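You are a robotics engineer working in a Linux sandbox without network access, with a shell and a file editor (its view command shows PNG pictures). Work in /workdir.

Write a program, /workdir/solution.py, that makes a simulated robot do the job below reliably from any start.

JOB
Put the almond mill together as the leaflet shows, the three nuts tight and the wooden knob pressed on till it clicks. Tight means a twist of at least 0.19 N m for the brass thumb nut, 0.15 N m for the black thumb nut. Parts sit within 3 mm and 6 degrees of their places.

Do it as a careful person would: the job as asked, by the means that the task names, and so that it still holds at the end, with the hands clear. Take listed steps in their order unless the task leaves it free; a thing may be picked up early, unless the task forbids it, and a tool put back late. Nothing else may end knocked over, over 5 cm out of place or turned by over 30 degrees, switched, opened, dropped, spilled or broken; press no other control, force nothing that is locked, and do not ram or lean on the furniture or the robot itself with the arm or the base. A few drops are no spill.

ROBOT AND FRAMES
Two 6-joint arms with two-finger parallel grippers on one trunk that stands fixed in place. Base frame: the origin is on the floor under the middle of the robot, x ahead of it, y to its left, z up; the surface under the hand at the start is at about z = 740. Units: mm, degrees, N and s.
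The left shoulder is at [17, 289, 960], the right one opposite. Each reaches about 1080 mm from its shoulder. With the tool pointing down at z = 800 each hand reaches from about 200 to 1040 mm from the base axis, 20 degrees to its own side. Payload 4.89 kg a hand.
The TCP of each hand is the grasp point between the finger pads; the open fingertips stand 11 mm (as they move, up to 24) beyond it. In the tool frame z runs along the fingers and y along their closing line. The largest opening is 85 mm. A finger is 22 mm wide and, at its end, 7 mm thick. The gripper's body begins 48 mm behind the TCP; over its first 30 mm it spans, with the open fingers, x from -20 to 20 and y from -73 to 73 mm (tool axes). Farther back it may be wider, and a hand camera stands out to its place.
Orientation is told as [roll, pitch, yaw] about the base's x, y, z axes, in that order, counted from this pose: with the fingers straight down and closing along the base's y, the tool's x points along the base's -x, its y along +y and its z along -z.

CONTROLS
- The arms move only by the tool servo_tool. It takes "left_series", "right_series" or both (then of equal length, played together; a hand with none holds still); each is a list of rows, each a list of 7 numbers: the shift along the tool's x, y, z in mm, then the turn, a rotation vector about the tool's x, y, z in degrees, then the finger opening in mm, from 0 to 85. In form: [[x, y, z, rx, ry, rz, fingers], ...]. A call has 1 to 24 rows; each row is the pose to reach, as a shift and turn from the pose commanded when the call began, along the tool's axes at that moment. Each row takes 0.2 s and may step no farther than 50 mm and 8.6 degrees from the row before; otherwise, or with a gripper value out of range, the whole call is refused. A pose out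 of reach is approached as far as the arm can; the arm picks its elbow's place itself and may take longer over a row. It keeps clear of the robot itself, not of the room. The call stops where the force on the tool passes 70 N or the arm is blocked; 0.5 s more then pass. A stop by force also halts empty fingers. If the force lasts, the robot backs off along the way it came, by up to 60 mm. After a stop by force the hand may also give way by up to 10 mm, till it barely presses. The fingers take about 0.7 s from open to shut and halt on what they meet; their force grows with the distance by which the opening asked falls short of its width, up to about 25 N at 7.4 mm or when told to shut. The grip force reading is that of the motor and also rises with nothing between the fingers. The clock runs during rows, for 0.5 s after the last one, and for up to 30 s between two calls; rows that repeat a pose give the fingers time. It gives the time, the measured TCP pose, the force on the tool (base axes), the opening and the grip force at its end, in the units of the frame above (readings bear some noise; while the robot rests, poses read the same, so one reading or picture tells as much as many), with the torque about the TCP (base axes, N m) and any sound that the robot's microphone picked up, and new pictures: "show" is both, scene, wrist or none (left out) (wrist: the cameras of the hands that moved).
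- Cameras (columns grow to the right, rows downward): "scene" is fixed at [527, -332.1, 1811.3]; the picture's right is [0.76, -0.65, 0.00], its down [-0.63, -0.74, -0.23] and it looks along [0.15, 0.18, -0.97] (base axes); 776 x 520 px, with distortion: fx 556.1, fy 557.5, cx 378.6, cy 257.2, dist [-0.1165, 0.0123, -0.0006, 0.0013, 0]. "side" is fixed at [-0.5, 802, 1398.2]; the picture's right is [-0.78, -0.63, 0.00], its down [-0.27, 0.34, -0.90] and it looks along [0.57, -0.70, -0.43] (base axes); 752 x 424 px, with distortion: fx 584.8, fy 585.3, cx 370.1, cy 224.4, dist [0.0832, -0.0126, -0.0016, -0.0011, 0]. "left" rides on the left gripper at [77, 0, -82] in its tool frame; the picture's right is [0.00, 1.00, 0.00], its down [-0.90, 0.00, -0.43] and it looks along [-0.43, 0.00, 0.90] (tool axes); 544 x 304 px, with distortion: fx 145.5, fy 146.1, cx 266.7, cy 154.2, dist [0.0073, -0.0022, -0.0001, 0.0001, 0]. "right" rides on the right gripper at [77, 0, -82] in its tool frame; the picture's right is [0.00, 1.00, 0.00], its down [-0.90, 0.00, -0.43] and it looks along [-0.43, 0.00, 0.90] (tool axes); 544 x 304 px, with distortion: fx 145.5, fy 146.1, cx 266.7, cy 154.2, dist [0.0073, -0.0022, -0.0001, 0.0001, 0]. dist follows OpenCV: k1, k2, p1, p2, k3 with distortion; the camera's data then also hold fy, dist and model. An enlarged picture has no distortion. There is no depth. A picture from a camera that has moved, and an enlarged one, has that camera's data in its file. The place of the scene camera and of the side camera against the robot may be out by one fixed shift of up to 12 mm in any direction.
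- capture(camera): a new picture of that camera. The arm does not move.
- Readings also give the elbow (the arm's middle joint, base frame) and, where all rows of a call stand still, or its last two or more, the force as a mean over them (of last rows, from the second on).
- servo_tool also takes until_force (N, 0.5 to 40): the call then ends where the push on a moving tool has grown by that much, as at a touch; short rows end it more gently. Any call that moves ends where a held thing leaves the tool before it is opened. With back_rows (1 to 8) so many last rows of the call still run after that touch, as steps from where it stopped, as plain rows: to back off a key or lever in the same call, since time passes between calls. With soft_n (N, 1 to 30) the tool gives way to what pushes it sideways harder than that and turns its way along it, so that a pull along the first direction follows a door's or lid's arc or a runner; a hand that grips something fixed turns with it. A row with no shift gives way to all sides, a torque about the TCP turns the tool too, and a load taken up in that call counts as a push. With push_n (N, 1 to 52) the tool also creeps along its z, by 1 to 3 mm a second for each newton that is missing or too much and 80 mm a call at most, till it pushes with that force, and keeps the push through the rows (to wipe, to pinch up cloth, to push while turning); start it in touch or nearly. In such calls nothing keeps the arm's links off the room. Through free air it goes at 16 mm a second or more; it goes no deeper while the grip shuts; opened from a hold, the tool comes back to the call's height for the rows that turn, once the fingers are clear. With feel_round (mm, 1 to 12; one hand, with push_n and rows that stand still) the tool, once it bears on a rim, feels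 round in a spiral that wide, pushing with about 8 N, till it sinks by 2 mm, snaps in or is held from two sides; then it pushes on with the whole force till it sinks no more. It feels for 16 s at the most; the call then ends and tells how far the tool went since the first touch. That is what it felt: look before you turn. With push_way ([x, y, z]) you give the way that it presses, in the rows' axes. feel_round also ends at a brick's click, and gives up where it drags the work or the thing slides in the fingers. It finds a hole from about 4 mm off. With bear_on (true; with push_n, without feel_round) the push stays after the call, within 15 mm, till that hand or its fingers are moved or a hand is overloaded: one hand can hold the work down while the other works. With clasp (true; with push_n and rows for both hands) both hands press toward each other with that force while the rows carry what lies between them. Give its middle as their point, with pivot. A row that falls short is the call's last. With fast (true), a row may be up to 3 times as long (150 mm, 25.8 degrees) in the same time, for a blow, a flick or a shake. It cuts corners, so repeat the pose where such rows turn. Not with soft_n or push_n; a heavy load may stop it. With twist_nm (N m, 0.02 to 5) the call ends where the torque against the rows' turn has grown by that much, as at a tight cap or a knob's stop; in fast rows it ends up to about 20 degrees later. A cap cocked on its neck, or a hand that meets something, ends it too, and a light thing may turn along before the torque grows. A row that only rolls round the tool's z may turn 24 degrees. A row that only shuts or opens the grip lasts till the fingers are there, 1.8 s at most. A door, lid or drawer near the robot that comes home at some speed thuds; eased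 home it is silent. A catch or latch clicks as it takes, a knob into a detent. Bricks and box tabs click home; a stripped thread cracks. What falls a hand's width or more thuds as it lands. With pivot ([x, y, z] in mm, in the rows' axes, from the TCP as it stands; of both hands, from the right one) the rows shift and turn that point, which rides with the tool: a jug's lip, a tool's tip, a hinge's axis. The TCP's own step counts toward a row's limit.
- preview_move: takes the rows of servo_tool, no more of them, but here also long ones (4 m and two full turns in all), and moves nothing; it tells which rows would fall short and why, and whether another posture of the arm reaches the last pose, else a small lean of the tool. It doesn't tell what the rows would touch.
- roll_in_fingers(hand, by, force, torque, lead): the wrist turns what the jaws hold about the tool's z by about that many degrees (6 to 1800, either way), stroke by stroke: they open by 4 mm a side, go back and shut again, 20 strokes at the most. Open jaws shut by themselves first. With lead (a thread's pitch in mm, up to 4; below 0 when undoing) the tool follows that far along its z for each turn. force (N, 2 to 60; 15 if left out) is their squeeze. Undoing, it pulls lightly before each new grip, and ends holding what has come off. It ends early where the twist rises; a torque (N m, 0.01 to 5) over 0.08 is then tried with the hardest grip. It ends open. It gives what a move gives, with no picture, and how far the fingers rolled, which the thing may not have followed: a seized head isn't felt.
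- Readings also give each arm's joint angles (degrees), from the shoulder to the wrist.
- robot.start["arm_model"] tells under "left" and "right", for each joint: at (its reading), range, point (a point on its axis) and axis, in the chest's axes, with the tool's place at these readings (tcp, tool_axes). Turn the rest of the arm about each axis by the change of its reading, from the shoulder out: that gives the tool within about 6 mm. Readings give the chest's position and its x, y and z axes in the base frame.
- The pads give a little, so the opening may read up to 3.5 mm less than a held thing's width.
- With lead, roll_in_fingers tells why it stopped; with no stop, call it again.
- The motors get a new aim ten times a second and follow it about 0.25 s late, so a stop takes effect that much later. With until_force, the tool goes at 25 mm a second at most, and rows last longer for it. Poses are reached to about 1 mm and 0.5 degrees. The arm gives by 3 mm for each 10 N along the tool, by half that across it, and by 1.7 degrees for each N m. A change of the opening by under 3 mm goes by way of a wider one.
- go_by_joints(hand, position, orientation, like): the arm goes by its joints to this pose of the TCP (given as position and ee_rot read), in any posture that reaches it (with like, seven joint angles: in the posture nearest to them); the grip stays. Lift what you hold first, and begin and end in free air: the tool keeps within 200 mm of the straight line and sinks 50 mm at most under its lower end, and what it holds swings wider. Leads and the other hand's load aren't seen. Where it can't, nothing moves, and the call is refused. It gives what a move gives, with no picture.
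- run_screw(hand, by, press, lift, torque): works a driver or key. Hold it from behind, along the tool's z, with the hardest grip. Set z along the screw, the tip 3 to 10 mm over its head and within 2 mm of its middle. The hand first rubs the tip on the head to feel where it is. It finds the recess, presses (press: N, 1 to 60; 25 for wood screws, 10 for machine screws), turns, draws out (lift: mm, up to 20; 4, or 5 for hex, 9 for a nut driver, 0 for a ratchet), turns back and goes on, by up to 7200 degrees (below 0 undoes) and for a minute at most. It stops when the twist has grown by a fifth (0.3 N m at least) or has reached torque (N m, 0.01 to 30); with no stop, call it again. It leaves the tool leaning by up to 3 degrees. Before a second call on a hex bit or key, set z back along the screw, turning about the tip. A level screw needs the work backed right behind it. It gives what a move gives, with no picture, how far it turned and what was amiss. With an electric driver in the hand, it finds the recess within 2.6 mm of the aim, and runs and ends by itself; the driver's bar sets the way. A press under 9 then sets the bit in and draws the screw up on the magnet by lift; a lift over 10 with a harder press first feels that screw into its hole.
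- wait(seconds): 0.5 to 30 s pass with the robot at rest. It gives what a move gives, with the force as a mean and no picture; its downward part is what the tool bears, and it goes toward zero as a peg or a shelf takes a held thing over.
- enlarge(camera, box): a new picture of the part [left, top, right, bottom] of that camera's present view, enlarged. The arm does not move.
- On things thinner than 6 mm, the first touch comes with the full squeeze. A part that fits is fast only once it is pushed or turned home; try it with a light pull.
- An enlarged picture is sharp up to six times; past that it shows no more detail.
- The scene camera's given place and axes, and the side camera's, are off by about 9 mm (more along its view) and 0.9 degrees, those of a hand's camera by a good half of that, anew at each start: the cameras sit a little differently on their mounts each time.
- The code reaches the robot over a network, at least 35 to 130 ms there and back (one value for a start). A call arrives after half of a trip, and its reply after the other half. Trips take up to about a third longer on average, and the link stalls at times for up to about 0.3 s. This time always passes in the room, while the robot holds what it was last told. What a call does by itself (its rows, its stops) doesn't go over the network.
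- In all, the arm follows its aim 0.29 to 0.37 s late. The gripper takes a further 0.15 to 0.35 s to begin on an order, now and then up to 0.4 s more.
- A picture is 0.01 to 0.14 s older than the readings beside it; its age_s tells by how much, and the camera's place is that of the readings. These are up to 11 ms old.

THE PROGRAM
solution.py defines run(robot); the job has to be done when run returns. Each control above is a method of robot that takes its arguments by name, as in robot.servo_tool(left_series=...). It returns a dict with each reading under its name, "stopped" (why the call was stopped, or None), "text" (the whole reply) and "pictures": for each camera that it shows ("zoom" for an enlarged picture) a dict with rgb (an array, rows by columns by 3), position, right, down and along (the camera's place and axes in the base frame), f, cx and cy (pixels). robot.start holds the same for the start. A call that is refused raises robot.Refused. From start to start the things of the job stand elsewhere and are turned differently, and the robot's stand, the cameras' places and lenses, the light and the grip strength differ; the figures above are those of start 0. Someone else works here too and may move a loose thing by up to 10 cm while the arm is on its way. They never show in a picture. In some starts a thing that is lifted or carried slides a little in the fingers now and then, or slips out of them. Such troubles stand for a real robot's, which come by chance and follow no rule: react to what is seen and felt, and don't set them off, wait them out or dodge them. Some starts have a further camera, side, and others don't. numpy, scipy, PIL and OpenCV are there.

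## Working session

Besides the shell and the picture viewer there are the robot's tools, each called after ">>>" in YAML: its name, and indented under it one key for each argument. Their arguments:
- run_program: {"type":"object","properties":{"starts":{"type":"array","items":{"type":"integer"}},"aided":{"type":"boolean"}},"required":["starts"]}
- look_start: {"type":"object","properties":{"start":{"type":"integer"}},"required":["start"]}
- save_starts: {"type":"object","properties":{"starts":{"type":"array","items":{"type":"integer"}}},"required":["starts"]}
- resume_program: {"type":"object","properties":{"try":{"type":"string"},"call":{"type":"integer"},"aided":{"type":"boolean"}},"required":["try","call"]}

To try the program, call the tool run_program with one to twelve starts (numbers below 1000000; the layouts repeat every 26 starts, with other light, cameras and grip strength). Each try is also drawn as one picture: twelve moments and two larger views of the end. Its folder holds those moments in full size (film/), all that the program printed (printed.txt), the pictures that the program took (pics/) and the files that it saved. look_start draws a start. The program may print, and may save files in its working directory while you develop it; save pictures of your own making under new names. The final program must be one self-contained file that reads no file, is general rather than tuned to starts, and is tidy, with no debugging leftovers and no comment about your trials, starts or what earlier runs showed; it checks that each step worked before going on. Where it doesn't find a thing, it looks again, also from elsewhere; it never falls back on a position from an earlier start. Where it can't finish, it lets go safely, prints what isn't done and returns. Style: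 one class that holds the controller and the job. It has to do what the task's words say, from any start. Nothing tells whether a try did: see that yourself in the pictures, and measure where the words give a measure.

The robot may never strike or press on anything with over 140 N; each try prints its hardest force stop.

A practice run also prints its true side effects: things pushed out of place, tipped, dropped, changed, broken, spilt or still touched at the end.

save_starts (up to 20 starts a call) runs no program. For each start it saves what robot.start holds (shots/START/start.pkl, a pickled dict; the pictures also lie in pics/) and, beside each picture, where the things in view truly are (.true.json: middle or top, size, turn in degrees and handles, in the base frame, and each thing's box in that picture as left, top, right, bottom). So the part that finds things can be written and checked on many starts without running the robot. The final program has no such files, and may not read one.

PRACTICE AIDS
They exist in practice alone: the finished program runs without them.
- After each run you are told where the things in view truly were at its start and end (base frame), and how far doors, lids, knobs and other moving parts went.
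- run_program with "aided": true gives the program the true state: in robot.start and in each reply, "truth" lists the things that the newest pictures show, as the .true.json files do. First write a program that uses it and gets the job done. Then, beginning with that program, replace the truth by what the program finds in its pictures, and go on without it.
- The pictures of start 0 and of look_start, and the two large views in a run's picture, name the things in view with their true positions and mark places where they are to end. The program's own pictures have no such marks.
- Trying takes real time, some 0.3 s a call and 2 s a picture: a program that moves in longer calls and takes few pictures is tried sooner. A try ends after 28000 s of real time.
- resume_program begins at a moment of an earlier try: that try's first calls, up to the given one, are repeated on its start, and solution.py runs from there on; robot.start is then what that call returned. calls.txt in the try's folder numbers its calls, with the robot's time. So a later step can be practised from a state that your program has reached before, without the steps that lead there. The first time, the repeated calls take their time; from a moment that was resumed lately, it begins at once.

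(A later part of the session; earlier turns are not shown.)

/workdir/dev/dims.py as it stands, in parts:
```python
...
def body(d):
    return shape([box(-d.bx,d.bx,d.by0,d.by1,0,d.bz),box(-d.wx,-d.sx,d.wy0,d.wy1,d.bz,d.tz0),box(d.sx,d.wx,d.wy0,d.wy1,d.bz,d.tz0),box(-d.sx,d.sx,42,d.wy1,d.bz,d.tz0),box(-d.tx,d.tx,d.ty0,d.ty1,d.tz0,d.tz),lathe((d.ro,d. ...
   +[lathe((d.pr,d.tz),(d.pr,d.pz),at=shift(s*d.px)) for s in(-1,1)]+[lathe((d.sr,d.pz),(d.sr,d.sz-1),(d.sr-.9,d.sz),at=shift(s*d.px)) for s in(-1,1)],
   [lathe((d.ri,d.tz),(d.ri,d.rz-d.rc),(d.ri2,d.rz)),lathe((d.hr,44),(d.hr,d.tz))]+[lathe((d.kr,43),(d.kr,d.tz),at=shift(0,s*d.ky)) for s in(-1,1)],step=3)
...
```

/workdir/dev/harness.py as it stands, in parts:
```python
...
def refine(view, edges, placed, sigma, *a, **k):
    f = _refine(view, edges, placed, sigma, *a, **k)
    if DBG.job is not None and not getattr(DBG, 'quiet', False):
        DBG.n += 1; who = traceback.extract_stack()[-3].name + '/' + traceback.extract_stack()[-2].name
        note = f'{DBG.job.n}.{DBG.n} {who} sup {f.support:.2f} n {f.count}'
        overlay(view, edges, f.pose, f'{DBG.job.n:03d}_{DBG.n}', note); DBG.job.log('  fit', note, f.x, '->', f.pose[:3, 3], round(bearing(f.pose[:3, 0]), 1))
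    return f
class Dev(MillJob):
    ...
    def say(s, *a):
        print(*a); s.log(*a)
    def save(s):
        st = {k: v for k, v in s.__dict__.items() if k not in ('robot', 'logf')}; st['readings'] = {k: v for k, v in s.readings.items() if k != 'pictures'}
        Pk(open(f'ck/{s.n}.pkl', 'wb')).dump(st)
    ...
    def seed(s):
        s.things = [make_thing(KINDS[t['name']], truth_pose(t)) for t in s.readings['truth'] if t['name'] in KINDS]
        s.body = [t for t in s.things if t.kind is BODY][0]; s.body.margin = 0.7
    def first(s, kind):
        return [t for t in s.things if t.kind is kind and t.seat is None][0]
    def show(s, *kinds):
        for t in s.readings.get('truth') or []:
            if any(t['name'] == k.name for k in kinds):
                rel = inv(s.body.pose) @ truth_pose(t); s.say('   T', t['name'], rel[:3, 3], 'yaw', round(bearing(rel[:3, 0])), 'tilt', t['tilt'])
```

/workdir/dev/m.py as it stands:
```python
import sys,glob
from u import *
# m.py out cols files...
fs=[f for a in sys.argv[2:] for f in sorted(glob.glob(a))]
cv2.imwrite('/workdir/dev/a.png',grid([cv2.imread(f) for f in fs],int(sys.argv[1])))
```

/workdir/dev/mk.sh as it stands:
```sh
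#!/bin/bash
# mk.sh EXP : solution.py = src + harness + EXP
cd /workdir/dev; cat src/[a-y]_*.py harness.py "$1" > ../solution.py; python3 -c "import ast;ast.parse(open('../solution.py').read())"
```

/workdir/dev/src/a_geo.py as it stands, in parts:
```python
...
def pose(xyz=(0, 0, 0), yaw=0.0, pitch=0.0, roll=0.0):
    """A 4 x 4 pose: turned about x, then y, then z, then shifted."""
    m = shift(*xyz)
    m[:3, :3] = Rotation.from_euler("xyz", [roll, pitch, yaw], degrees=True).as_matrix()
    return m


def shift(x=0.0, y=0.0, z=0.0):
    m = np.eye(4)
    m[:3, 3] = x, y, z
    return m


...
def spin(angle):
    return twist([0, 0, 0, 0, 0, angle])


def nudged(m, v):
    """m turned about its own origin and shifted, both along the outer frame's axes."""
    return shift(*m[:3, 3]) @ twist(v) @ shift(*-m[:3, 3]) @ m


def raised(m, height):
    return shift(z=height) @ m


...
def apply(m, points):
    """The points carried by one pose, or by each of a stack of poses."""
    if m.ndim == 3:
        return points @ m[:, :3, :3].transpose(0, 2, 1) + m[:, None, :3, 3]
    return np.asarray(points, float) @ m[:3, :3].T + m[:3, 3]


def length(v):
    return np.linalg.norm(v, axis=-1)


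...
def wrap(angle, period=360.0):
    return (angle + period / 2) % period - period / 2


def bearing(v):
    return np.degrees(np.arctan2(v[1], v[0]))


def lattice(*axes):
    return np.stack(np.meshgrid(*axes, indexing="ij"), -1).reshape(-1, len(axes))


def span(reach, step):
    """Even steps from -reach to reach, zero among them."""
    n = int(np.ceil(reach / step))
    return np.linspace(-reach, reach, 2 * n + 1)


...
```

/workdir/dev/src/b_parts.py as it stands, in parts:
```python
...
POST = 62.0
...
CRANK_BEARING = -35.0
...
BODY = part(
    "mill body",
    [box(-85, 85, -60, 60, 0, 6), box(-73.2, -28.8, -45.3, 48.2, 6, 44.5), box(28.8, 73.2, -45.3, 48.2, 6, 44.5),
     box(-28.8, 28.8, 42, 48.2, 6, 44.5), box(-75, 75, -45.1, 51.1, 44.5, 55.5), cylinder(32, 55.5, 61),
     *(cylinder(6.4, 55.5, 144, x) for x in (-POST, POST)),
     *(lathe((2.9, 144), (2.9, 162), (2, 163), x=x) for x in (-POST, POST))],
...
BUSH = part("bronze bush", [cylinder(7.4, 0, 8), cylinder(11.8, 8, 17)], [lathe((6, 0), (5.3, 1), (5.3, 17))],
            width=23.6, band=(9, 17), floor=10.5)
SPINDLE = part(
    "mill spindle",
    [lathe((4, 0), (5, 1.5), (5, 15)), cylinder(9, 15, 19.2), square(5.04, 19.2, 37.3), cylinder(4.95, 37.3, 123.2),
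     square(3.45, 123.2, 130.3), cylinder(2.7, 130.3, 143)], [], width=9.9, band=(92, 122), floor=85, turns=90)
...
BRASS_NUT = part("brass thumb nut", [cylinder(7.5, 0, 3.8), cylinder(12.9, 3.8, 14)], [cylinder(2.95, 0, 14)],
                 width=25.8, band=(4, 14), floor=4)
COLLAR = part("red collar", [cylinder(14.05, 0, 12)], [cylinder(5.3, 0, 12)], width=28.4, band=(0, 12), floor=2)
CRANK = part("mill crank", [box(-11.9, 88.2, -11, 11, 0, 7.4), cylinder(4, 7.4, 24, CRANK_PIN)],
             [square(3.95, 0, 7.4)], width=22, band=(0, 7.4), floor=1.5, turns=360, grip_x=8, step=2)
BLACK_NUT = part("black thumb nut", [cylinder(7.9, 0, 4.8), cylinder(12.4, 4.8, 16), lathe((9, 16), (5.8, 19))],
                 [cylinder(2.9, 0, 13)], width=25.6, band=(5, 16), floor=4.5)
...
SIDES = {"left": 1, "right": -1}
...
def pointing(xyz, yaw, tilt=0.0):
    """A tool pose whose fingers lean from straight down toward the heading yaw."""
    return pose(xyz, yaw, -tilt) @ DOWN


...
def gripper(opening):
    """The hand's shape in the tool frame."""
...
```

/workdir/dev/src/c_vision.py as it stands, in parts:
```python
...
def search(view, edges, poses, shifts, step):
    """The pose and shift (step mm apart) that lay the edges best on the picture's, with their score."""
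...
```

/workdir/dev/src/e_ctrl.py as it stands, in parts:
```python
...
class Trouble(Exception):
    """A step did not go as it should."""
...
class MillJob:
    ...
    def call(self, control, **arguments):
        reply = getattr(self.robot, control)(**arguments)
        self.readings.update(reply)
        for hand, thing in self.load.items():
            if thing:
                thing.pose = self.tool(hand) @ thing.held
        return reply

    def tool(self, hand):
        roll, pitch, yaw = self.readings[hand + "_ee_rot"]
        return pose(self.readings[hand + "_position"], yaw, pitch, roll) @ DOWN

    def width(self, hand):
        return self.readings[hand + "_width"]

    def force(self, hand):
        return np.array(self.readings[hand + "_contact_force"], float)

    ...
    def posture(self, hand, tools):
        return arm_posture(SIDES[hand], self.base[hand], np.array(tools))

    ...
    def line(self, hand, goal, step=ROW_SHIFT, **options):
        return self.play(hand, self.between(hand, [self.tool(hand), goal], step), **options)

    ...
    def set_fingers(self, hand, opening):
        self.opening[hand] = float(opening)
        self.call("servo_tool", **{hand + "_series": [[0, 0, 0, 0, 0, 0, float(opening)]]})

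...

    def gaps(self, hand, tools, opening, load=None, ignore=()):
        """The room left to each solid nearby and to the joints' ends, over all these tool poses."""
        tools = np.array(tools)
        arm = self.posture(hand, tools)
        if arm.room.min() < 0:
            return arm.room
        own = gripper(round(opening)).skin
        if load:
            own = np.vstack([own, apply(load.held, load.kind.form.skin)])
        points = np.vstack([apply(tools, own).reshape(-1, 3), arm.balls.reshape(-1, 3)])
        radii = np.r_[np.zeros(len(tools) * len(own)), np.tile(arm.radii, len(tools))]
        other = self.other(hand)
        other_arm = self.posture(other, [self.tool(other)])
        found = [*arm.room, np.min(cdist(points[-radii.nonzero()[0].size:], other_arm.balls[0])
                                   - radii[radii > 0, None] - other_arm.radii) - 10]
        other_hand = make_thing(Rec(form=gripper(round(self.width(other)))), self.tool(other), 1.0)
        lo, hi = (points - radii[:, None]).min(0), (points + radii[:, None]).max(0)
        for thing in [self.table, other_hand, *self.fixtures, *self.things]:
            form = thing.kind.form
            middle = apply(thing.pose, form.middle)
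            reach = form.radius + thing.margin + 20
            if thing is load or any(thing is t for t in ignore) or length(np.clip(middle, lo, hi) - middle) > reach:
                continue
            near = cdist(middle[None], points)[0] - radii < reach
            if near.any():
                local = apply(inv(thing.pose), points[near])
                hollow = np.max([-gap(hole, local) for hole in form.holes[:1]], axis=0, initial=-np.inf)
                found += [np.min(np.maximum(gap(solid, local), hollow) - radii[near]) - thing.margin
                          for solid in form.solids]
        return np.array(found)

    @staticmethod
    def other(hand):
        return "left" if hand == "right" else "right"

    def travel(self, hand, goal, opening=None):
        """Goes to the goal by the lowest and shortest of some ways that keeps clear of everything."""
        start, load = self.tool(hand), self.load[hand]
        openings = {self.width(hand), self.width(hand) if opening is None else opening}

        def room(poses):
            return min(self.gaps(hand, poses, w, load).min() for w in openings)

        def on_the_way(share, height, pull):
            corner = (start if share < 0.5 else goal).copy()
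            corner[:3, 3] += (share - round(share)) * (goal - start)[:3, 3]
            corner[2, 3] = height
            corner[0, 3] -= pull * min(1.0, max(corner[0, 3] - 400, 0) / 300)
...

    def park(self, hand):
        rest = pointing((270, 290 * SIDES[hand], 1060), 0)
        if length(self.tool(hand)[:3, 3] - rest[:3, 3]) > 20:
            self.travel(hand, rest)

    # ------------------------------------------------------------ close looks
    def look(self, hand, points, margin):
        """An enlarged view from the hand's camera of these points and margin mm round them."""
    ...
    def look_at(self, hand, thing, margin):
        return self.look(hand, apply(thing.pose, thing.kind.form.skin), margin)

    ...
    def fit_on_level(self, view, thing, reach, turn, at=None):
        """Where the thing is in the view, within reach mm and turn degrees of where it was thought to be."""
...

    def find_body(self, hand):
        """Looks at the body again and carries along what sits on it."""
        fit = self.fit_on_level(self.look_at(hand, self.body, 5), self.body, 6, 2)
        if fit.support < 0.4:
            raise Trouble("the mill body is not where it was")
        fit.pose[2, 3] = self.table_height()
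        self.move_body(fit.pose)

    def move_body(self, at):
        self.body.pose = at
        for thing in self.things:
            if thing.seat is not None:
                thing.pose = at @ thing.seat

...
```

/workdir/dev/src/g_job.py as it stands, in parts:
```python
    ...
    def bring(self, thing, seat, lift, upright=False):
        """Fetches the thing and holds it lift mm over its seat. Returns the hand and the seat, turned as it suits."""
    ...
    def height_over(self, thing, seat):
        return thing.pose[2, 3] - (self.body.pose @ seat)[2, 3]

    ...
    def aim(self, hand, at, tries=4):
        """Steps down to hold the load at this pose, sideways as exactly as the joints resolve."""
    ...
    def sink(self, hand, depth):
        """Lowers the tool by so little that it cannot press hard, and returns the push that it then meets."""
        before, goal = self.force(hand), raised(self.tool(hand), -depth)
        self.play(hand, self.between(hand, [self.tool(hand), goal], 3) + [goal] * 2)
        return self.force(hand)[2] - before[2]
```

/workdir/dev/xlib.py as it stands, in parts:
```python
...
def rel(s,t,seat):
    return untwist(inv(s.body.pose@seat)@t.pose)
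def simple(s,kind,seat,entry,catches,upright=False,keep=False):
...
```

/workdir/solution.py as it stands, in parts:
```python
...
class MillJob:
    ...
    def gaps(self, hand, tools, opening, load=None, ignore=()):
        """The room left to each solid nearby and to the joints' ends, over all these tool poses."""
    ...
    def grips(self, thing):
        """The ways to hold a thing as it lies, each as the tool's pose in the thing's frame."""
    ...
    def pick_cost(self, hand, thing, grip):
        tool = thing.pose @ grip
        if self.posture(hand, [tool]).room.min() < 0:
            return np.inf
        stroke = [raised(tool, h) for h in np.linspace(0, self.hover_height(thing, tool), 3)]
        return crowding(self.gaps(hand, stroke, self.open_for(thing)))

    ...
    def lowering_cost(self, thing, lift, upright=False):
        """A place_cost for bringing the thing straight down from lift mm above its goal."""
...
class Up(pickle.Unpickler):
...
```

>>> resume_program:
  try: "010_start0"
  call: 174
  aided: true

```text
start 0: the program ran to its end; ended at 432 s after 22 calls; force stops 0; side effects: none; picture: runs/011_start0/film.png
truly, at the start (base frame, mm): mill body middle [743.0, -94.0, 821.0], turned -24.0 degrees; flour drawer middle [464.0, -58.0, 760.0], turned 51.0 degrees; bronze bush middle [797.0, 253.0, 748.0], turned 73.0 degrees; mill spindle middle [729.0, 118.0, 816.0], turned -83.0 degrees; grinding cone middle [613.0, 177.0, 751.0], turned -108.0 degrees; grinding ring middle [577.0, 51.0, 755.0], turned 11.0 degrees; mill hopper middle [715.0, -263.0, 766.0], turned 157.0 degrees; mill bridge middle [871.0, -442.0, 744.0], turned -18.0 degrees; bronze bush middle [863.0, 212.0, 748.0], turned 158.0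 degrees; red collar middle [616.0, -473.0, 746.0], turned -64.0 degrees; mill crank middle [591.0, -291.0, 752.0], turned -138.0 degrees; brass thumb nut middle [663.0, -571.0, 747.0], turned 122.0 degrees; brass thumb nut middle [572.0, -65.0, 747.0], turned 179.0 degrees; black thumb nut middle [540.0, -379.0, 749.0], turned -25.0 degrees; wooden knob middle [677.0, -424.0, 759.0], turned 151.0 degrees; parts block middle [723.0, 167.0, 750.0], turned -83.0 degrees
truly, at the end (base frame, mm): mill body middle [743.0, -94.0, 821.0], turned -24.0 degrees; flour drawer middle [464.0, -58.0, 760.0], turned 51.0 degrees; bronze bush middle [744.0, -94.0, 796.0], turned 51.0 degrees; mill spindle middle [744.0, -93.0, 861.0], turned -116.0 degrees; grinding cone middle [744.0, -93.0, 820.0], turned -117.0 degrees; grinding ring middle [743.0, -93.0, 811.0], turned 7.0 degrees; mill hopper middle [743.0, -93.0, 844.0], turned -174.0 degrees; mill bridge middle [742.0, -94.0, 888.0], turned -24.0 degrees; bronze bush middle [863.0, 212.0, 748.0], turned 158.0 degrees; red collar middle [616.0, -473.0, 746.0], turned -64.0 degrees; mill crank middle [591.0, -291.0, 752.0], turned -138.0 degrees; brass thumb nut middle [663.0, -571.0, 747.0], turned 122.0 degrees; brass thumb nut middle [687.0, -69.0, 899.0], turned -180.0 degrees; black thumb nut middle [540.0, -379.0, 749.0], turned -25.0 degrees; wooden knob middle [677.0, -424.0, 759.0], turned 151.0 degrees; leaflet middle [968.0, -133.0, 873.0], turned -89.0 degrees
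189 [ 0.18  0.2  13.77 -0.08  0.08 -0.1 ]
190 [-0.36  0.14  9.77 -0.01  0.01 -0.1 ] 0.4
191 [-0.12 -0.06  7.97 -0.01  0.01 -0.1 ] 0.0
192 t333  roll_in_fingers {'by': 1800, 'torque': 0.25, 'lead': 1.0} R [686.7, -69.3, 926.3] [-0.7, 0.4, -133.3] F[-1.3, 1.2, -0.3] T[-0.03, -0.03, 0.03] w38.3  fingers rolled: 920.0 | strokes: 6
   T mill body [-0.63 -0.02 -0.05] yaw 0 tilt 0
   T brass thumb nut [ 117.06 -469.14   -0.05] yaw 146 tilt 0
   T brass thumb nut [-61.96   0.47 154.95] yaw 25 tilt 0
193 t395  roll_in_fingers {'by': 1800, 'torque': 0.25, 'lead': 1.0} R [686.8, -69.1, 924.6] [0.2, 0.7, -133.9] F[-0.3, -0.4, 0.8] T[0.0, 0.0, 0.01] w38.3  fingers rolled: 900.0 | strokes: 6
   T mill body [-0.63 -0.02 -0.05] yaw 0 tilt 0
   T brass thumb nut [ 117.06 -469.14   -0.05] yaw 146 tilt 0
   T brass thumb nut [-61.96   0.47 152.95] yaw -155 tilt 0
194 t431  roll_in_fingers {'by': 1800, 'torque': 0.25, 'lead': 1.0} R [686.5, -69.8, 923.7] [0.8, 0.7, -75.0] F[-0.1, 0.1, -0.6] T[0.01, 0.01, 0.0] w38.3 the twist at the wrist rose to the torque asked for fingers rolled: 307.0 | strokes: 4 | stopped: the twist at the wrist rose to the torque asked for
   T mill body [-0.63 -0.02 -0.05] yaw 0 tilt 0
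   T brass thumb nut [ 117.06 -469.14   -0.05] yaw 146 tilt 0
   T brass thumb nut [-61.96   0.47 151.95] yaw -156 tilt 0
clock: 430.8
left_position: [268.1, 290.7, 1060.5]
left_ee_rot: [0.1, -0.2, 0.0]
left_contact_force: [-0.3, 0.6, -0.6]
left_mean force: [-0.04, -0.2, 0.14]
left_wrist_torque: [0.03, -0.02, 0.01]
left_width: 82.5
left_grasp_force: 0.0
left_joint angles: [-1.2, -42.3, 0.0, 128.2, 86.1, 90.1, -1.2]
left_elbow: [-225.6, 407.1, 1274.5]
right_position: [686.5, -69.8, 923.7]
right_ee_rot: [0.8, 0.7, -75.0]
right_contact_force: [-0.1, 0.1, -0.6]
right_mean force: [0.11, -0.07, 0.1]
right_wrist_torque: [0.01, 0.01, 0.0]
right_width: 38.3
right_grasp_force: 0.1
right_joint angles: [18.2, 34.1, 0.0, 78.0, 112.9, 89.4, 93.3]
right_elbow: [284.3, -338.8, 1312.2]
chest position: [-0.2, 0.1, 960.1]
chest axes: [[1.0, 0.0, 0.0], [0.0, 1.0, 0.0], [0.0, 0.0, 1.0]]
fingers rolled: 307.0
strokes: 4
stopped: the twist at the wrist rose to the torque asked for
   T mill body [-0.63 -0.02 -0.05] yaw 0 tilt 0
   T brass thumb nut [ 117.06 -469.14   -0.05] yaw 146 tilt 0
   T brass thumb nut [-61.96   0.47 151.95] yaw -156 tilt 0
```

```bash
cd /workdir/dev && cat xlib.py > x3.py && cat >> x3.py <<'EOF'
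RESUME=[('011_start0',196)]
def run(robot):
    s=Dev(robot)
    try:
        t=min((t for t in s.things if t.kind is BRASS_NUT),key=lambda t:-t.pose[2,3]); t.seat=shift(-POST,0,152); t.held=None; t.margin=1
        t=s.first(BRASS_NUT)
        hand,seat=s.bring(t,shift(POST,0,152),36,True)
        s.aim(hand,raised(s.body.pose@seat,13.5)); s.say(s.n,rel(s,t,seat))
        for k in range(7):
            f=s.sink(hand,s.height_over(t,seat)-9.5 if k==0 else 1.3); s.say(s.n,rel(s,t,seat),f); 
            if s.force(hand)[2]>3: break
        s.load[hand]=None; t.held=None; t.seat=seat
        def roll(a,dz,w,**k):
            n=int(abs(a)/23.5)+1; rows=[[0,0,dz*i/n,0,0,a*i/n,w] for i in range(1,n+1)]
            r=s.call('servo_tool',**{hand+'_series':rows},**k); s.say(s.last[:-1][:230]); s.show(); return r
        for k in range(8):
            s.set_fingers(hand,34); j=s.posture(hand,[s.tool(hand)]).roll[0]; roll(160-j if 0 else -(160-j),0,34); s.say('roll',s.posture(hand,[s.tool(hand)]).roll[0])
            s.set_fingers(hand,20); r=roll(320,320/360,20,twist_nm=0.08); s.say([ (x['foot_top_z'],x['yaw']) for x in r['truth'] if x['name']==BRASS_NUT.name])
            if r['stopped']: break
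        r=s.call('roll_in_fingers',hand=hand,by=400,torque=0.25,lead=1.0); s.say(s.last); s.show(BRASS_NUT,BODY)
        s.line(hand,raised(s.tool(hand),40)); t.pose=s.body.pose@seat; f=s.fit_on_level(s.look_at(hand,t,8),t,3,0);s.show(BRASS_NUT,BODY)
        simple(s,BUSH,shift(z=144),49,[28.3,7.3])
        simple(s,COLLAR,shift(z=161),32,[11.3])
        sp=[t for t in s.things if t.kind is SPINDLE][0]
        seat=min((sp.seat@shift(z=123.3)@spin(a) for a in range(0,360,90)),key=lambda m:abs(wrap(bearing(m[:3,0])-CRANK_BEARING)))
        simple(s,CRANK,seat,20,[6.8])
    except Exception: s.say(traceback.format_exc()[-500:])
    s.save()
EOF
./mk.sh x3.py; ls ../runs/011_start0/ck | sort -n | tail -2; tail -3 ../runs/011_start0/calls.txt
```

```text
195.pkl
196.pkl
194 430.8 s roll_in_fingers
195 432.2 s servo_tool
196 432.3 s enlarge
```

>>> resume_program:
  try: "011_start0"
  call: 196
  aided: true

```text
start 0: the program ran to its end; ended at 583 s after 81 calls; force stops 0; side effects: ml bush1 is still touched; picture: runs/012_start0/film.png
truly, at the start (base frame, mm): mill body middle [743.0, -94.0, 821.0], turned -24.0 degrees; flour drawer middle [464.0, -58.0, 760.0], turned 51.0 degrees; bronze bush middle [797.0, 253.0, 748.0], turned 73.0 degrees; mill spindle middle [729.0, 118.0, 816.0], turned -83.0 degrees; grinding cone middle [613.0, 177.0, 751.0], turned -108.0 degrees; grinding ring middle [577.0, 51.0, 755.0], turned 11.0 degrees; mill hopper middle [715.0, -263.0, 766.0], turned 157.0 degrees; mill bridge middle [871.0, -442.0, 744.0], turned -18.0 degrees; bronze bush middle [863.0, 212.0, 748.0], turned 158.0 degrees; red collar middle [616.0, -473.0, 746.0], turned -64.0 degrees; mill crank middle [591.0, -291.0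, 752.0], turned -138.0 degrees; brass thumb nut middle [663.0, -571.0, 747.0], turned 122.0 degrees; brass thumb nut middle [572.0, -65.0, 747.0], turned 179.0 degrees; black thumb nut middle [540.0, -379.0, 749.0], turned -25.0 degrees; wooden knob middle [677.0, -424.0, 759.0], turned 151.0 degrees; parts block middle [723.0, 167.0, 750.0], turned -83.0 degrees
truly, at the end (base frame, mm): mill body middle [743.0, -94.0, 821.0], turned -24.0 degrees; flour drawer middle [464.0, -58.0, 760.0], turned 51.0 degrees; mill spindle middle [743.0, -93.0, 861.0], turned -116.0 degrees; grinding cone middle [743.0, -93.0, 820.0], turned -117.0 degrees; grinding ring middle [743.0, -93.0, 811.0], turned 7.0 degrees; mill hopper middle [743.0, -93.0, 844.0], turned -174.0 degrees; mill bridge middle [742.0, -94.0, 888.0], turned -24.0 degrees; bronze bush middle [751.0, -98.0, 933.0], turned 172.0 degrees; red collar middle [616.0, -473.0, 746.0], turned -64.0 degrees; mill crank middle [591.0, -291.0, 752.0], turned -138.0 degrees; brass thumb nut middle [800.0, -119.0, 899.0], turned 122.0 degrees; brass thumb nut middle [687.0, -69.0, 899.0], turned -180.0 degrees; black thumb nut middle [540.0, -379.0, 749.0], turned -25.0 degrees; wooden knob middle [677.0, -424.0, 759.0], turned 151.0 degrees; leaflet middle [968.0, -133.0, 873.0], turned -89.0 degrees; parts block middle [723.0, 167.0, 750.0], turned -83.0 degrees
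4, -118.6, 922.0] [-0.1, 0.2, 172.4] F[-1.2, 0.2, -0.3] T[-0.02, 0.01, 0.04] w34.1 
roll 159.91784880395835
247 t516 roll  {'twist_nm': 0.08} R [800.3, -118.8, 921.4] [0.2, 0.0, -147.6] F[0.1, 0.4, 0.4] T[-0.04, 0.04, 0.0] w26.1 
[([894.0, 908.0], -59.0), ([892.0, 906.0], -180.0)]
249 t520 roll   R [800.5, -118.6, 920.9] [0.0, 0.0, 172.5] F[0.5, -0.9, -0.4] T[0.02, 0.0, 0.0] w34.3 
roll 160.0115439469915
251 t526 roll  {'twist_nm': 0.08} R [800.7, -118.6, 919.9] [0.2, 0.2, -147.4] F[-0.1, 0.5, -0.3] T[0.02, -0.01, -0.02] w25.4 
[([894.0, 908.0], -16.0), ([892.0, 906.0], -180.0)]
253 t530 roll   R [800.4, -118.8, 919.7] [-0.1, 0.1, 172.4] F[-0.6, 1.1, -0.2] T[-0.02, 0.0, 0.01] w34.0 
roll 159.94249961271038
255 t536 roll  {'twist_nm': 0.08} R [800.2, -119.3, 918.8] [0.2, 0.2, -147.7] F[0.0, 0.5, 0.5] T[-0.03, -0.04, 0.03] w25.4 
[([893.0, 907.0], 23.0), ([892.0, 906.0], -180.0)]
257 t541 roll   R [800.2, -119.2, 919.0] [-0.1, 0.3, 172.8] F[-0.2, -0.5, -0.9] T[-0.01, 0.01, 0.02] w33.9 
roll 160.34764390145048
259 t546 roll  {'twist_nm': 0.08} R [800.3, -119.4, 918.3] [0.1, -0.1, -73.7] F[1.1, 0.1, 0.6] T[0.01, 0.06, -0.04] w25.5 stopped in row 13 (right hand): the torque grew by the amount asked; the commanded pose is now the measured 
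[([892.0, 906.0], 151.0), ([892.0, 906.0], -180.0)]
260 t559  roll_in_fingers {'by': 400, 'torque': 0.25, 'lead': 1.0} R [800.3, -119.3, 918.4] [0.0, -0.1, -102.4] F[0.5, -0.1, -0.1] T[-0.01, 0.01, -0.01] w38.6 the twist at the wrist rose to the torque asked for fingers rolled: 20.0 | strokes: 2 | stopped: the twist at the wrist rose to the torque asked for
   T mill body [-0.08 -0.14 -0.05] yaw 0 tilt 0
   T brass thumb nut [ 62.16  -0.26 151.95] yaw 146 tilt 0
   T brass thumb nut [-61.41   0.37 151.95] yaw -156 tilt 0
   T mill body [-0.08 -0.14 -0.05] yaw 0 tilt 0
   T brass thumb nut [ 62.16  -0.26 151.95] yaw 146 tilt 0
   T brass thumb nut [-61.41   0.37 151.95] yaw -156 tilt 0
bronze bush left tool [0.6, -45.2, -24.1] call 273
^^^^^^^^^^^^^^^^^^^
<run_path>.Trouble: met 277 t583 simple/touch  {'until_force': 4} L [742.6, -94.3, 959.6] [-0.1, -45.1, -23.2] F[-0.2, 0.5, 0.0] T[-0.01, -0.02, -0.01] w23.3 stopped in row 2 (left hand): the force on the tool changed by as much as was asked; the commanded pose now lies on the row's line, as far along as the tool got stopped in row 2 (left hand): the force on the tool changed by as much as was asked; the commanded pose now lies on the row's line, as far along as the tool got
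```

```bash
cd /workdir; head -c 7000 runs/012_start0/printed.txt | cut -c1-220
```

```text
225 [-0.53 -0.3  15.73 -0.2   0.09 -0.33]
226 [-0.04 -0.21  9.93 -0.2  -0.01 -0.33] 0.4
227 [ 0.03 -0.15  8.73 -0.2  -0.01 -0.33] 0.0
228 [ 0.22 -0.38  7.23 -0.2  -0.01 -0.33] 0.4
229 [ 0.03 -0.09  6.03 -0.1  -0.01 -0.33] -0.8999999999999999
230 [ 0.11 -0.03  6.03 -0.1  -0.01 -0.33] 3.2
231 [ 0.06 -0.03  6.03 -0.1   0.09 -0.33] 3.1999999999999997
233 t481 roll   R [800.5, -118.8, 924.5] [0.0, 0.3, 172.9] F[0.3, -0.3, -0.4] T[0.01, 0.0, 0.0] w34.1 
roll 160.3950831703697
235 t486 roll  {'twist_nm': 0.08} R [800.4, -118.9, 923.6] [0.1, 0.1, -147.4] F[1.7, -0.8, 0.1] T[-0.05, 0.05, 0.04] w26.2 
[([897.0, 911.0], -178.0), ([892.0, 906.0], -180.0)]
237 t491 roll   R [800.4, -119.0, 922.8] [0.0, 0.0, 172.7] F[-0.1, -0.3, 0.1] T[-0.01, -0.01, -0.02] w34.3 
roll 160.238363789981
239 t496 roll  {'twist_nm': 0.08} R [800.0, -119.0, 923.3] [0.2, 0.1, -147.4] F[-0.4, 0.4, 2.1] T[-0.03, 0.02, 0.01] w25.5 
[([896.0, 910.0], -138.0), ([892.0, 906.0], -180.0)]
241 t501 roll   R [800.0, -119.7, 922.9] [-0.1, 0.2, 172.7] F[-0.1, 0.1, 0.0] T[0.05, 0.03, -0.01] w33.8 
roll 160.29013943377245
243 t506 roll  {'twist_nm': 0.08} R [800.3, -118.9, 922.2] [0.0, 0.0, -147.3] F[0.5, -0.1, 0.5] T[-0.03, -0.04, 0.05] w25.5 
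[([895.0, 909.0], -99.0), ([892.0, 906.0], -180.0)]
245 t510 roll   R [800.4, -118.6, 922.0] [-0.1, 0.2, 172.4] F[-1.2, 0.2, -0.3] T[-0.02, 0.01, 0.04] w34.1 
roll 159.91784880395835
247 t516 roll  {'twist_nm': 0.08} R [800.3, -118.8, 921.4] [0.2, 0.0, -147.6] F[0.1, 0.4, 0.4] T[-0.04, 0.04, 0.0] w26.1 
[([894.0, 908.0], -59.0), ([892.0, 906.0], -180.0)]
249 t520 roll   R [800.5, -118.6, 920.9] [0.0, 0.0, 172.5] F[0.5, -0.9, -0.4] T[0.02, 0.0, 0.0] w34.3 
roll 160.0115439469915
251 t526 roll  {'twist_nm': 0.08} R [800.7, -118.6, 919.9] [0.2, 0.2, -147.4] F[-0.1, 0.5, -0.3] T[0.02, -0.01, -0.02] w25.4 
[([894.0, 908.0], -16.0), ([892.0, 906.0], -180.0)]
253 t530 roll   R [800.4, -118.8, 919.7] [-0.1, 0.1, 172.4] F[-0.6, 1.1, -0.2] T[-0.02, 0.0, 0.01] w34.0 
roll 159.94249961271038
255 t536 roll  {'twist_nm': 0.08} R [800.2, -119.3, 918.8] [0.2, 0.2, -147.7] F[0.0, 0.5, 0.5] T[-0.03, -0.04, 0.03] w25.4 
[([893.0, 907.0], 23.0), ([892.0, 906.0], -180.0)]
257 t541 roll   R [800.2, -119.2, 919.0] [-0.1, 0.3, 172.8] F[-0.2, -0.5, -0.9] T[-0.01, 0.01, 0.02] w33.9 
roll 160.34764390145048
259 t546 roll  {'twist_nm': 0.08} R [800.3, -119.4, 918.3] [0.1, -0.1, -73.7] F[1.1, 0.1, 0.6] T[0.01, 0.06, -0.04] w25.5 stopped in row 13 (right hand): the torque grew by the amount asked; the commanded pose is now the
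[([892.0, 906.0], 151.0), ([892.0, 906.0], -180.0)]
260 t559  roll_in_fingers {'by': 400, 'torque': 0.25, 'lead': 1.0} R [800.3, -119.3, 918.4] [0.0, -0.1, -102.4] F[0.5, -0.1, -0.1] T[-0.01, 0.01, -0.01] w38.6 the twist at the wrist rose to the torque asked for fingers r
   T mill body [-0.08 -0.14 -0.05] yaw 0 tilt 0
   T brass thumb nut [ 62.16  -0.26 151.95] yaw 146 tilt 0
   T brass thumb nut [-61.41   0.37 151.95] yaw -156 tilt 0
   T mill body [-0.08 -0.14 -0.05] yaw 0 tilt 0
   T brass thumb nut [ 62.16  -0.26 151.95] yaw 146 tilt 0
   T brass thumb nut [-61.41   0.37 151.95] yaw -156 tilt 0
bronze bush left tool [0.6, -45.2, -24.1] call 273
^^^^^^^^^^^^^^^^^^^
<run_path>.Trouble: met 277 t583 simple/touch  {'until_force': 4} L [742.6, -94.3, 959.6] [-0.1, -45.1, -23.2] F[-0.2, 0.5, 0.0] T[-0.01, -0.02, -0.01] w23.3 stopped in row 2 (left hand): the force on the tool changed by
```

```bash
cd /workdir; grep -n -A40 '^262 ' runs/012_start0/log.txt | cut -c1-200 | head -34; python3 dev/m.py 2 'runs/012_start0/fit/2[67]*'
```

```text
112:262 t560 look enlarge    
113-  fit 262.1 run/fit_on_level sup 0.54 n 106 [ 0.18 -0.13 -0.   -0.  ] -> [ 800.14 -118.82  892.05] 141.4
114-   T mill body [-0.08 -0.14 -0.05] yaw 0 tilt 0
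115-   T brass thumb nut [ 62.16  -0.26 151.95] yaw 146 tilt 0
116-   T brass thumb nut [-61.41   0.37 151.95] yaw -156 tilt 0
117-263 t567 simple/bring/fetch/take/park/travel   R [270.4, -289.8, 1059.3] [0.0, 0.1, -0.1] F[0.3, -0.4, 0.4] T[-0.02, -0.01, 0.02] w20.4  
118-264 t570 simple/bring/fetch/take/travel   L [854.8, 217.9, 811.4] [-0.2, -44.7, -37.1] F[0.0, -0.8, 1.0] T[0.07, 0.02, 0.06] w36.0  
119-265 t570 simple/bring/fetch/take/find_loose/look enlarge    
120-  fit 265.1 find_loose/fit_on_level sup 0.79 n 128 [ 0.3  -0.18 -0.01  0.  ] -> [863.3  211.82 739.99] 158.0
121-266 t571 simple/bring/fetch/take   L [856.3, 217.8, 787.4] [0.2, -45.3, -36.8] F[-0.8, 0.1, 0.1] T[0.01, -0.02, 0.07] w36.0  
122-267 t573 simple/bring/fetch/take/touch  {'until_force': 8} L [854.7, 217.6, 774.9] [-0.3, -44.9, -36.9] F[0.9, 0.0, -0.1] T[0.0, -0.01, -0.02] w36.0  
123-268 t575 simple/bring/fetch/take/set_fingers   L [854.4, 217.3, 775.1] [-0.3, -44.9, -36.9] F[0.4, 0.0, 3.0] T[-0.03, 0.01, -0.01] w23.3  
124-269 t576 simple/bring/fetch/take   L [854.1, 217.5, 809.7] [-0.4, -44.8, -36.8] F[0.4, 0.4, -0.8] T[0.02, -0.01, -0.01] w23.3  
125-270 t576 simple/bring/fetch/take/check_hold/look enlarge    
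126-  fit 270.1 take/check_hold sup 0.83 n 99 [-0.33  0.   -0.04  0.04  0.  ] -> [862.4  211.02 774.82] 157.9
127-271 t579 simple/bring/travel   L [732.3, -90.5, 991.7] [0.6, -45.2, -24.1] F[-0.3, -1.1, -0.1] T[-0.02, 0.02, -0.02] w23.3  
128-272 t579 simple/bring/find_body/look enlarge    
129-  fit 272.1 find_body/fit_on_level sup 0.81 n 77 [ 0.39 -0.06 -0.    0.08] -> [751.52 -97.46 740.05] -23.5
130-273 t579 simple/bring/check_hold/look enlarge    
131-  fit 273.1 bring/check_hold sup 0.88 n 97 [ 0.03  0.01 -0.01 -0.04  0.  ] -> [742.27 -94.57 956.89] 171.3
132-bronze bush left tool [0.6, -45.2, -24.1] call 273
133-274 t580 simple/aim   L [741.4, -93.3, 973.2] [-0.1, -45.1, -23.1] F[0.5, 0.3, -0.4] T[0.08, 0.0, 0.0] w23.3  
134-275 t581 simple/aim   L [742.1, -92.4, 970.8] [-0.1, -45.1, -23.1] F[-0.4, -0.1, -0.7] T[0.0, 0.0, -0.01] w23.3  
135-276 t582 simple/aim   L [742.4, -94.0, 972.4] [-0.1, -45.1, -23.2] F[-1.0, 0.3, -0.2] T[0.05, 0.0, -0.04] w23.3  
136-277 t583 simple/touch  {'until_force': 4} L [742.6, -94.3, 959.6] [-0.1, -45.1, -23.2] F[-0.2, 0.5, 0.0] T[-0.01, -0.02, -0.01] w23.3 stopped in row 2 (left hand): the force on the tool changed by
137-^^^^^^^^^^^^^^^^^^^
138-<run_path>.Trouble: met 277 t583 simple/touch  {'until_force': 4} L [742.6, -94.3, 959.6] [-0.1, -45.1, -23.2] F[-0.2, 0.5, 0.0] T[-0.01, -0.02, -0.01] w23.3 stopped in row 2 (left hand): the forc
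139-
```

View /workdir/dev/a.png

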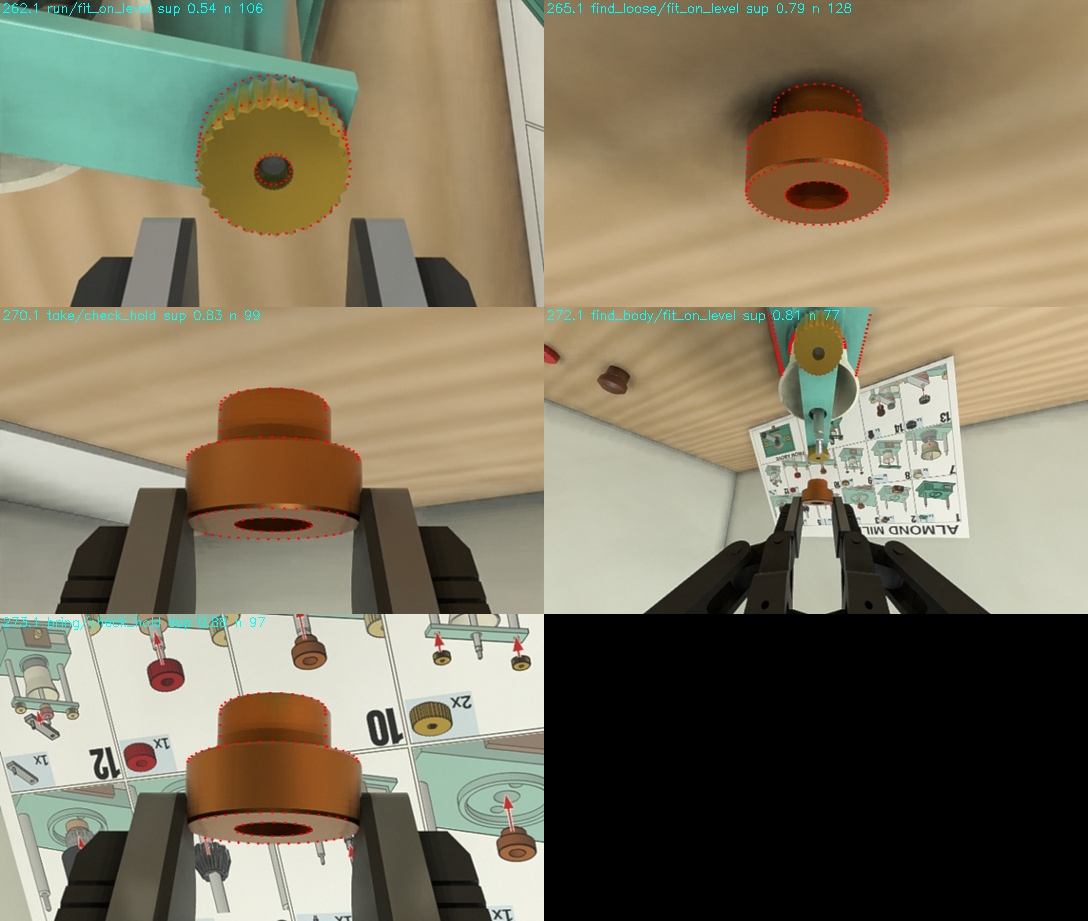

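```bash
cd /workdir/dev && cat > ld.py <<'EOF'
"load a checkpoint offline: s=load(try,call)"
import os,sys
exec(open('/workdir/solution.py').read())
def load(t,c):
    s=Dev.__new__(Dev);s.__dict__.update(Up(open(f'/workdir/runs/{t}/ck/{c}.pkl','rb')).load());s.logf=sys.stdout;return s
EOF
cat > t1.py <<'EOF'
exec(open('ld.py').read())
s=load('012_start0',262);t=s.first(BUSH);print(t.pose[:3,3])
f=s.lowering_cost(t,74)
for g in s.grips(t)[:24:3]:
    goal=s.body.pose@shift(z=144)
    print(round(g.cost,2),s.pick_cost('left',t,g.at),f('left',goal,g.at))
g=s.grips(t)[0];tool=goal@g.at
print(s.gaps('left',[tool,raised(tool,74)],30,ignore=[t]))
for x in s.things: print(x.kind.name,x.pose[:3,3],x.margin)
EOF
python3 t1.py
```

```text
[863. 212. 740.]
0.38 1.2698749977416908 inf
0.38 0.8541780496904818 inf
0.38 0.6105620738083796 inf
0.38 0.6105620738083661 inf
0.38 0.6105620738083832 inf
0.38 0.610562073808374 inf
0.38 0.6105620738083661 inf
0.38 0.6105620738083783 inf
[  3.34 145.28 166.27  55.21  57.6  -66.5  154.67 -20.05 -34.06   1.58   7.58   4.79  31.63  31.13  13.96   6.21  32.82  18.97  14.95  -1.57  -7.37  -7.95 476.1  268.62
 161.14 148.27 109.77 109.77 109.77  98.77  93.27  46.06  46.06  42.87  42.87  89.47  85.27  67.17   9.49  10.01  11.74  23.47   1.97]
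mill body [743.13 -93.9  740.05] 0.7
flour drawer [486.15 -75.94 740.  ] 3.0
bronze bush [743.13 -93.9  787.55] 1.0
mill spindle [743.13 -93.9  789.55] 1.0
grinding cone [743.13 -93.9  808.75] 1.0
grinding ring [743.13 -93.9  795.55] 1.0
mill hopper [743.13 -93.9  817.55] 1.0
mill bridge [743.13 -93.9  884.05] 1.0
bronze bush [863. 212. 740.] 3.0
red collar [ 616. -473.  740.] 3.0
mill crank [ 619.31 -265.51  740.  ] 3.0
brass thumb nut [ 799.96 -118.7   892.05] 3.0
brass thumb nut [686.31 -69.11 892.05] 1
black thumb nut [ 540. -379.  740.] 3.0
wooden knob [ 677. -424.  740.] 3.0
parts block [723. 167. 740.] 3.0
```

```bash
cd /workdir/dev && python3 - <<'EOF'
p='src/e_ctrl.py';s=open(p).read()
s=s.replace('''    def gaps(self, hand, tools, opening, load=None, ignore=()):
        """The room left to each solid nearby and to the joints' ends, over all these tool poses."""''','''    def gaps(self, hand, tools, opening, load=None, ignore=(), beside=None):
        """The room left to each solid nearby and to the joints' ends, over all these tool poses.

        `beside` is the other hand's pose. Left out, that hand counts as parked unless it holds something.
        """''')
s=s.replace('''        other_arm = self.posture(other, [self.tool(other)])
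''','''        if beside is None:
            beside = self.tool(other) if self.load[other] else self.rest(other)
        other_arm = self.posture(other, [beside])
''')
s=s.replace("gripper(round(self.width(other)))), self.tool(other), 1.0)","gripper(round(self.width(other)))), beside, 1.0)")
s=s.replace("self.gaps(hand, poses, w, load).min()","self.gaps(hand, poses, w, load, beside=self.tool(self.other(hand))).min()")
s=s.replace('''    def park(self, hand):
        rest = pointing((270, 290 * SIDES[hand], 1060), 0)
        if length(self.tool(hand)[:3, 3] - rest[:3, 3]) > 20:
            self.travel(hand, rest)
''','''    @staticmethod
    def rest(hand):
        return pointing((270, 290 * SIDES[hand], 1060), 0)

    def park(self, hand):
        """Moves an empty hand out of the way."""
        if not self.load[hand] and length((self.tool(hand) - self.rest(hand))[:3, 3]) > 20:
            self.travel(hand, self.rest(hand))
''')
a=s.index("    def find_body");b=s.index("    def move_body")
s=s[:a]+'''    def find_mill(self, hand):
        """Looks at the mill, as far as it is built, and follows it if it has shifted a little."""
        built = [t for t in self.things if t.seat is not None]
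        view = self.look(hand, np.vstack([apply(t.pose, t.kind.form.skin) for t in built]), 0)
        each = [(t.seat, self.edges(view, t, t.pose)) for t in built]
        edges = Rec(points=np.vstack([apply(seat, e.points) for seat, e in each]),
                    tangents=np.vstack([e.tangents @ seat[:3, :3].T for seat, e in each]))
        at = self.body.pose
        fit = refine(view, edges, lambda x: nudged(at, [*x[:2], 0, 0, 0, x[2]]), [0.2, 0.2, 0.1], (3, 2, 2))
        if fit.support < 0.55:
            turns = [nudged(at, [0, 0, 0, 0, 0, a]) for a in span(4, 0.7)]
            at = search(view, edges, turns, lattice(span(8, 0.8), span(8, 0.8), [0]), 0.8)[0]
            wider = refine(view, edges, lambda x: nudged(at, [*x[:2], 0, 0, 0, x[2]]), [1, 1, 1], (3, 2, 2))
            fit = wider if wider.support > fit.support + 0.08 else fit
        if fit.support < 0.4:
            raise Trouble("the mill is not where it was")
        self.move_body(fit.pose)

'''+s[b:]
s=s.replace("""        self.body.pose = at
        for thing""","        for thing")
open(p,'w').write(s)
p='src/g_job.py';s=open(p).read()
s=s.replace("find_body","find_mill")
open(p,'w').write(s)
p='harness.py';s=open(p).read()
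s=s.replace("s.body.margin = 0.7","s.body.margin = 0.7; s.body.seat = shift()")
open(p,'w').write(s)
EOF
sed -i 's/find_body/find_mill/' fake.py
cat xlib.py > x3.py && cat >> x3.py <<'EOF'
RESUME=[('012_start0',262)]
def run(robot):
    s=Dev(robot); s.body.seat=shift()
    try:
        simple(s,BUSH,shift(z=144),49,[28.3,7.3])
        simple(s,COLLAR,shift(z=161),32,[11.3])
        sp=[t for t in s.things if t.kind is SPINDLE][0]
        seat=min((sp.seat@shift(z=123.3)@spin(a) for a in range(0,360,90)),key=lambda m:abs(wrap(bearing(m[:3,0])-CRANK_BEARING)))
        cr=simple(s,CRANK,seat,20,[6.8])
        t=s.first(BLACK_NUT)
        hand,seat=s.bring(t,shift(z=180.3),36,True)
        s.aim(hand,raised(s.body.pose@seat,14.5)); s.say(s.n,rel(s,t,seat))
        for k in range(8):
            f=s.sink(hand,s.height_over(t,seat)-10.5 if k==0 else 1.3); s.say(s.n,rel(s,t,seat),f); 
            if s.force(hand)[2]>3: break
        s.load[hand]=None; t.held=None; t.seat=seat
        def roll(a,dz,w,**k):
            n=int(abs(a)/23.5)+1; rows=[[0,0,dz*i/n,0,0,a*i/n,w] for i in range(1,n+1)]
            r=s.call('servo_tool',**{hand+'_series':rows},**k); return r
        for k in range(4):
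            s.set_fingers(hand,34); j=s.posture(hand,[s.tool(hand)]).roll[0]; roll(-(160-j),0,34)
            s.set_fingers(hand,20); r=roll(320,320/360,20,twist_nm=0.08); s.say(s.last[:150]); s.show(BLACK_NUT,CRANK)
            if r['stopped']: break
        s.set_fingers(hand,34); s.line(hand,raised(s.tool(hand),50)); s.look_at(hand,cr,30)
    except Exception: s.say(traceback.format_exc()[-500:])
    s.save()
EOF
./mk.sh x3.py
```

```text
(no output)
```

>>> resume_program:
  try: "012_start0"
  call: 262
  aided: true

```text
start 0: the program ran to its end; ended at 722 s after 118 calls; force stops 0; side effects: none; picture: runs/013_start0/film.png
truly, at the start (base frame, mm): mill body middle [743.0, -94.0, 821.0], turned -24.0 degrees; flour drawer middle [464.0, -58.0, 760.0], turned 51.0 degrees; bronze bush middle [797.0, 253.0, 748.0], turned 73.0 degrees; mill spindle middle [729.0, 118.0, 816.0], turned -83.0 degrees; grinding cone middle [613.0, 177.0, 751.0], turned -108.0 degrees; grinding ring middle [577.0, 51.0, 755.0], turned 11.0 degrees; mill hopper middle [715.0, -263.0, 766.0], turned 157.0 degrees; mill bridge middle [871.0, -442.0, 744.0], turned -18.0 degrees; bronze bush middle [863.0, 212.0, 748.0], turned 158.0 degrees; red collar middle [616.0, -473.0, 746.0], turned -64.0 degrees; mill crank middle [591.0, -291.0, 752.0], turned -138.0 degrees; brass thumb nut middle [663.0, -571.0, 747.0], turned 122.0 degrees; brass thumb nut middle [572.0, -65.0, 747.0], turned 179.0 degrees; black thumb nut middle [540.0, -379.0, 749.0], turned -25.0 degrees; wooden knob middle [677.0, -424.0, 759.0], turned 151.0 degrees; parts block middle [723.0, 167.0, 750.0], turned -83.0 degrees
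truly, at the end (base frame, mm): mill body middle [743.0, -94.0, 821.0], turned -24.0 degrees; flour drawer middle [464.0, -58.0, 760.0], turned 51.0 degrees; mill spindle middle [742.0, -95.0, 861.0], turned 88.0 degrees; grinding cone middle [743.0, -95.0, 820.0], turned 87.0 degrees; grinding ring middle [743.0, -93.0, 811.0], turned 7.0 degrees; mill hopper middle [743.0, -93.0, 844.0], turned -174.0 degrees; mill bridge middle [742.0, -94.0, 888.0], turned -24.0 degrees; bronze bush middle [742.0, -94.0, 892.0], turned 154.0 degrees; red collar middle [742.0, -95.0, 908.0], turned -27.0 degrees; mill crank middle [703.0, -94.0, 920.0], turned 178.0 degrees; brass thumb nut middle [800.0, -119.0, 899.0], turned 122.0 degrees; brass thumb nut middle [687.0, -69.0, 899.0], turned -180.0 degrees; black thumb nut middle [741.0, -95.0, 934.0], turned 156.0 degrees; wooden knob middle [677.0, -424.0, 759.0], turned 151.0 degrees; leaflet middle [968.0, -133.0, 873.0], turned -89.0 degrees; parts block middle [723.0, 167.0, 750.0], turned -83.0 degrees
bronze bush left tool [0.1, 0.0, -38.8] call 273
  catch 28.3 try 0 from [ 0.95  0.08 31.94  0.02 -0.32  0.29] to [ 0.41  0.07 27.24] push -0.5
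  catch 7.3 try 0 from [ 0.16  0.06  9.94  0.15  0.17 -0.22] to [0.01 0.63 5.85] push 0.3
  seat [-0.06  0.44 -0.05  0.17  0.26 -0.22] push 2.9
  seen [ 0.61  0.11  0.    0.    0.   -0.01] 0.82 call 291
red collar right tool [0.0, 0.4, -23.2] call 302
  catch 11.3 try 0 from [-0.2   0.33 15.78 -0.1  -0.14 -0.12] to [-0.27 -0.03  8.88] push -0.4
  seat [-0.31  0.11 -0.22 -0.   -0.14 -0.12] push 3.1
  seen [-0.56  0.05  0.    0.    0.   -0.  ] 0.71 call 317
   T red collar [ -1.58   0.23 160.95] yaw 0 tilt 0
mill crank right tool [-0.2, -0.3, 153.9] call 328
  catch 6.8 try 0 from [ 0.49 -0.73 10.73  0.1  -0.19 -0.22] to [-0.01 -0.74  5.45] push -1.0
  seat [-0.14 -0.52  0.86  0.2   0.01 -0.13] push 5.9
  seen [-0.69 -0.62  0.    0.    0.   -0.16] 0.41 call 342
   T mill crank [  0.5   -1.12 163.95] yaw -4 tilt 7
355 [-0.12 -0.24 14.68 -0.    0.15  0.01]
356 [ 0.06 -0.42 11.08 -0.    0.05  0.01] 1.1
357 [ 0.16 -0.4  10.78 -0.    0.05  0.01] 1.5
358 [-1.   -0.78  7.68 -0.    0.05  0.01] -4.5
359 [-0.9  -0.77  7.28 -0.    0.05  0.01] 1.8000000000000003
360 [-0.85 -0.75  7.28 -0.    0.15  0.01] 3.6
361 [-0.77 -0.64  7.28 -0.    0.15  0.01] 0.6999999999999997
365 t690 roll  {'twist_nm': 0.08} R [742.1, -94.2, 952.9] [0.2, 0.2, -144.7] F[-0.3, 0.1, -0.4] T[0.03, 0.0, 0.01] w25.9  
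   T mill crank [ -1.45  -2.17 158.95] yaw -158 tilt 11
   T black thumb nut [ -1.14  -0.58 186.95] yaw 55 tilt 0
369 t700 roll  {'twist_nm': 0.08} R [741.9, -93.8, 951.9] [0.3, 0.1, -144.4] F[0.9, -0.6, -0.4] T[-0.06, -0.11, 0.01] w25.8  
   T mill crank [ -2.62  -1.96 157.95] yaw -157 tilt 11
   T black thumb nut [ -2.05  -0.98 185.95] yaw 97 tilt 0
373 t709 roll  {'twist_nm': 0.08} R [741.9, -94.5, 951.0] [0.2, 0.2, -144.9] F[0.1, -0.4, -0.1] T[-0.01, -0.02, -0.01] w25.3  
   T mill crank [ -1.45  -2.17 158.95] yaw -158 tilt 11
   T black thumb nut [ -0.74  -1.5  184.95] yaw 138 tilt 0
377 t720 roll  {'twist_nm': 0.08} R [741.7, -94.6, 949.8] [0.2, 0.2, -144.5] F[-1.1, -0.2, -0.3] T[-0.01, 0.01, 0.01] w25.9  
   T mill crank [ -1.45  -2.17 159.95] yaw -158 tilt 10
   T black thumb nut [ -0.74  -1.5  183.95] yaw 179 tilt 0
```

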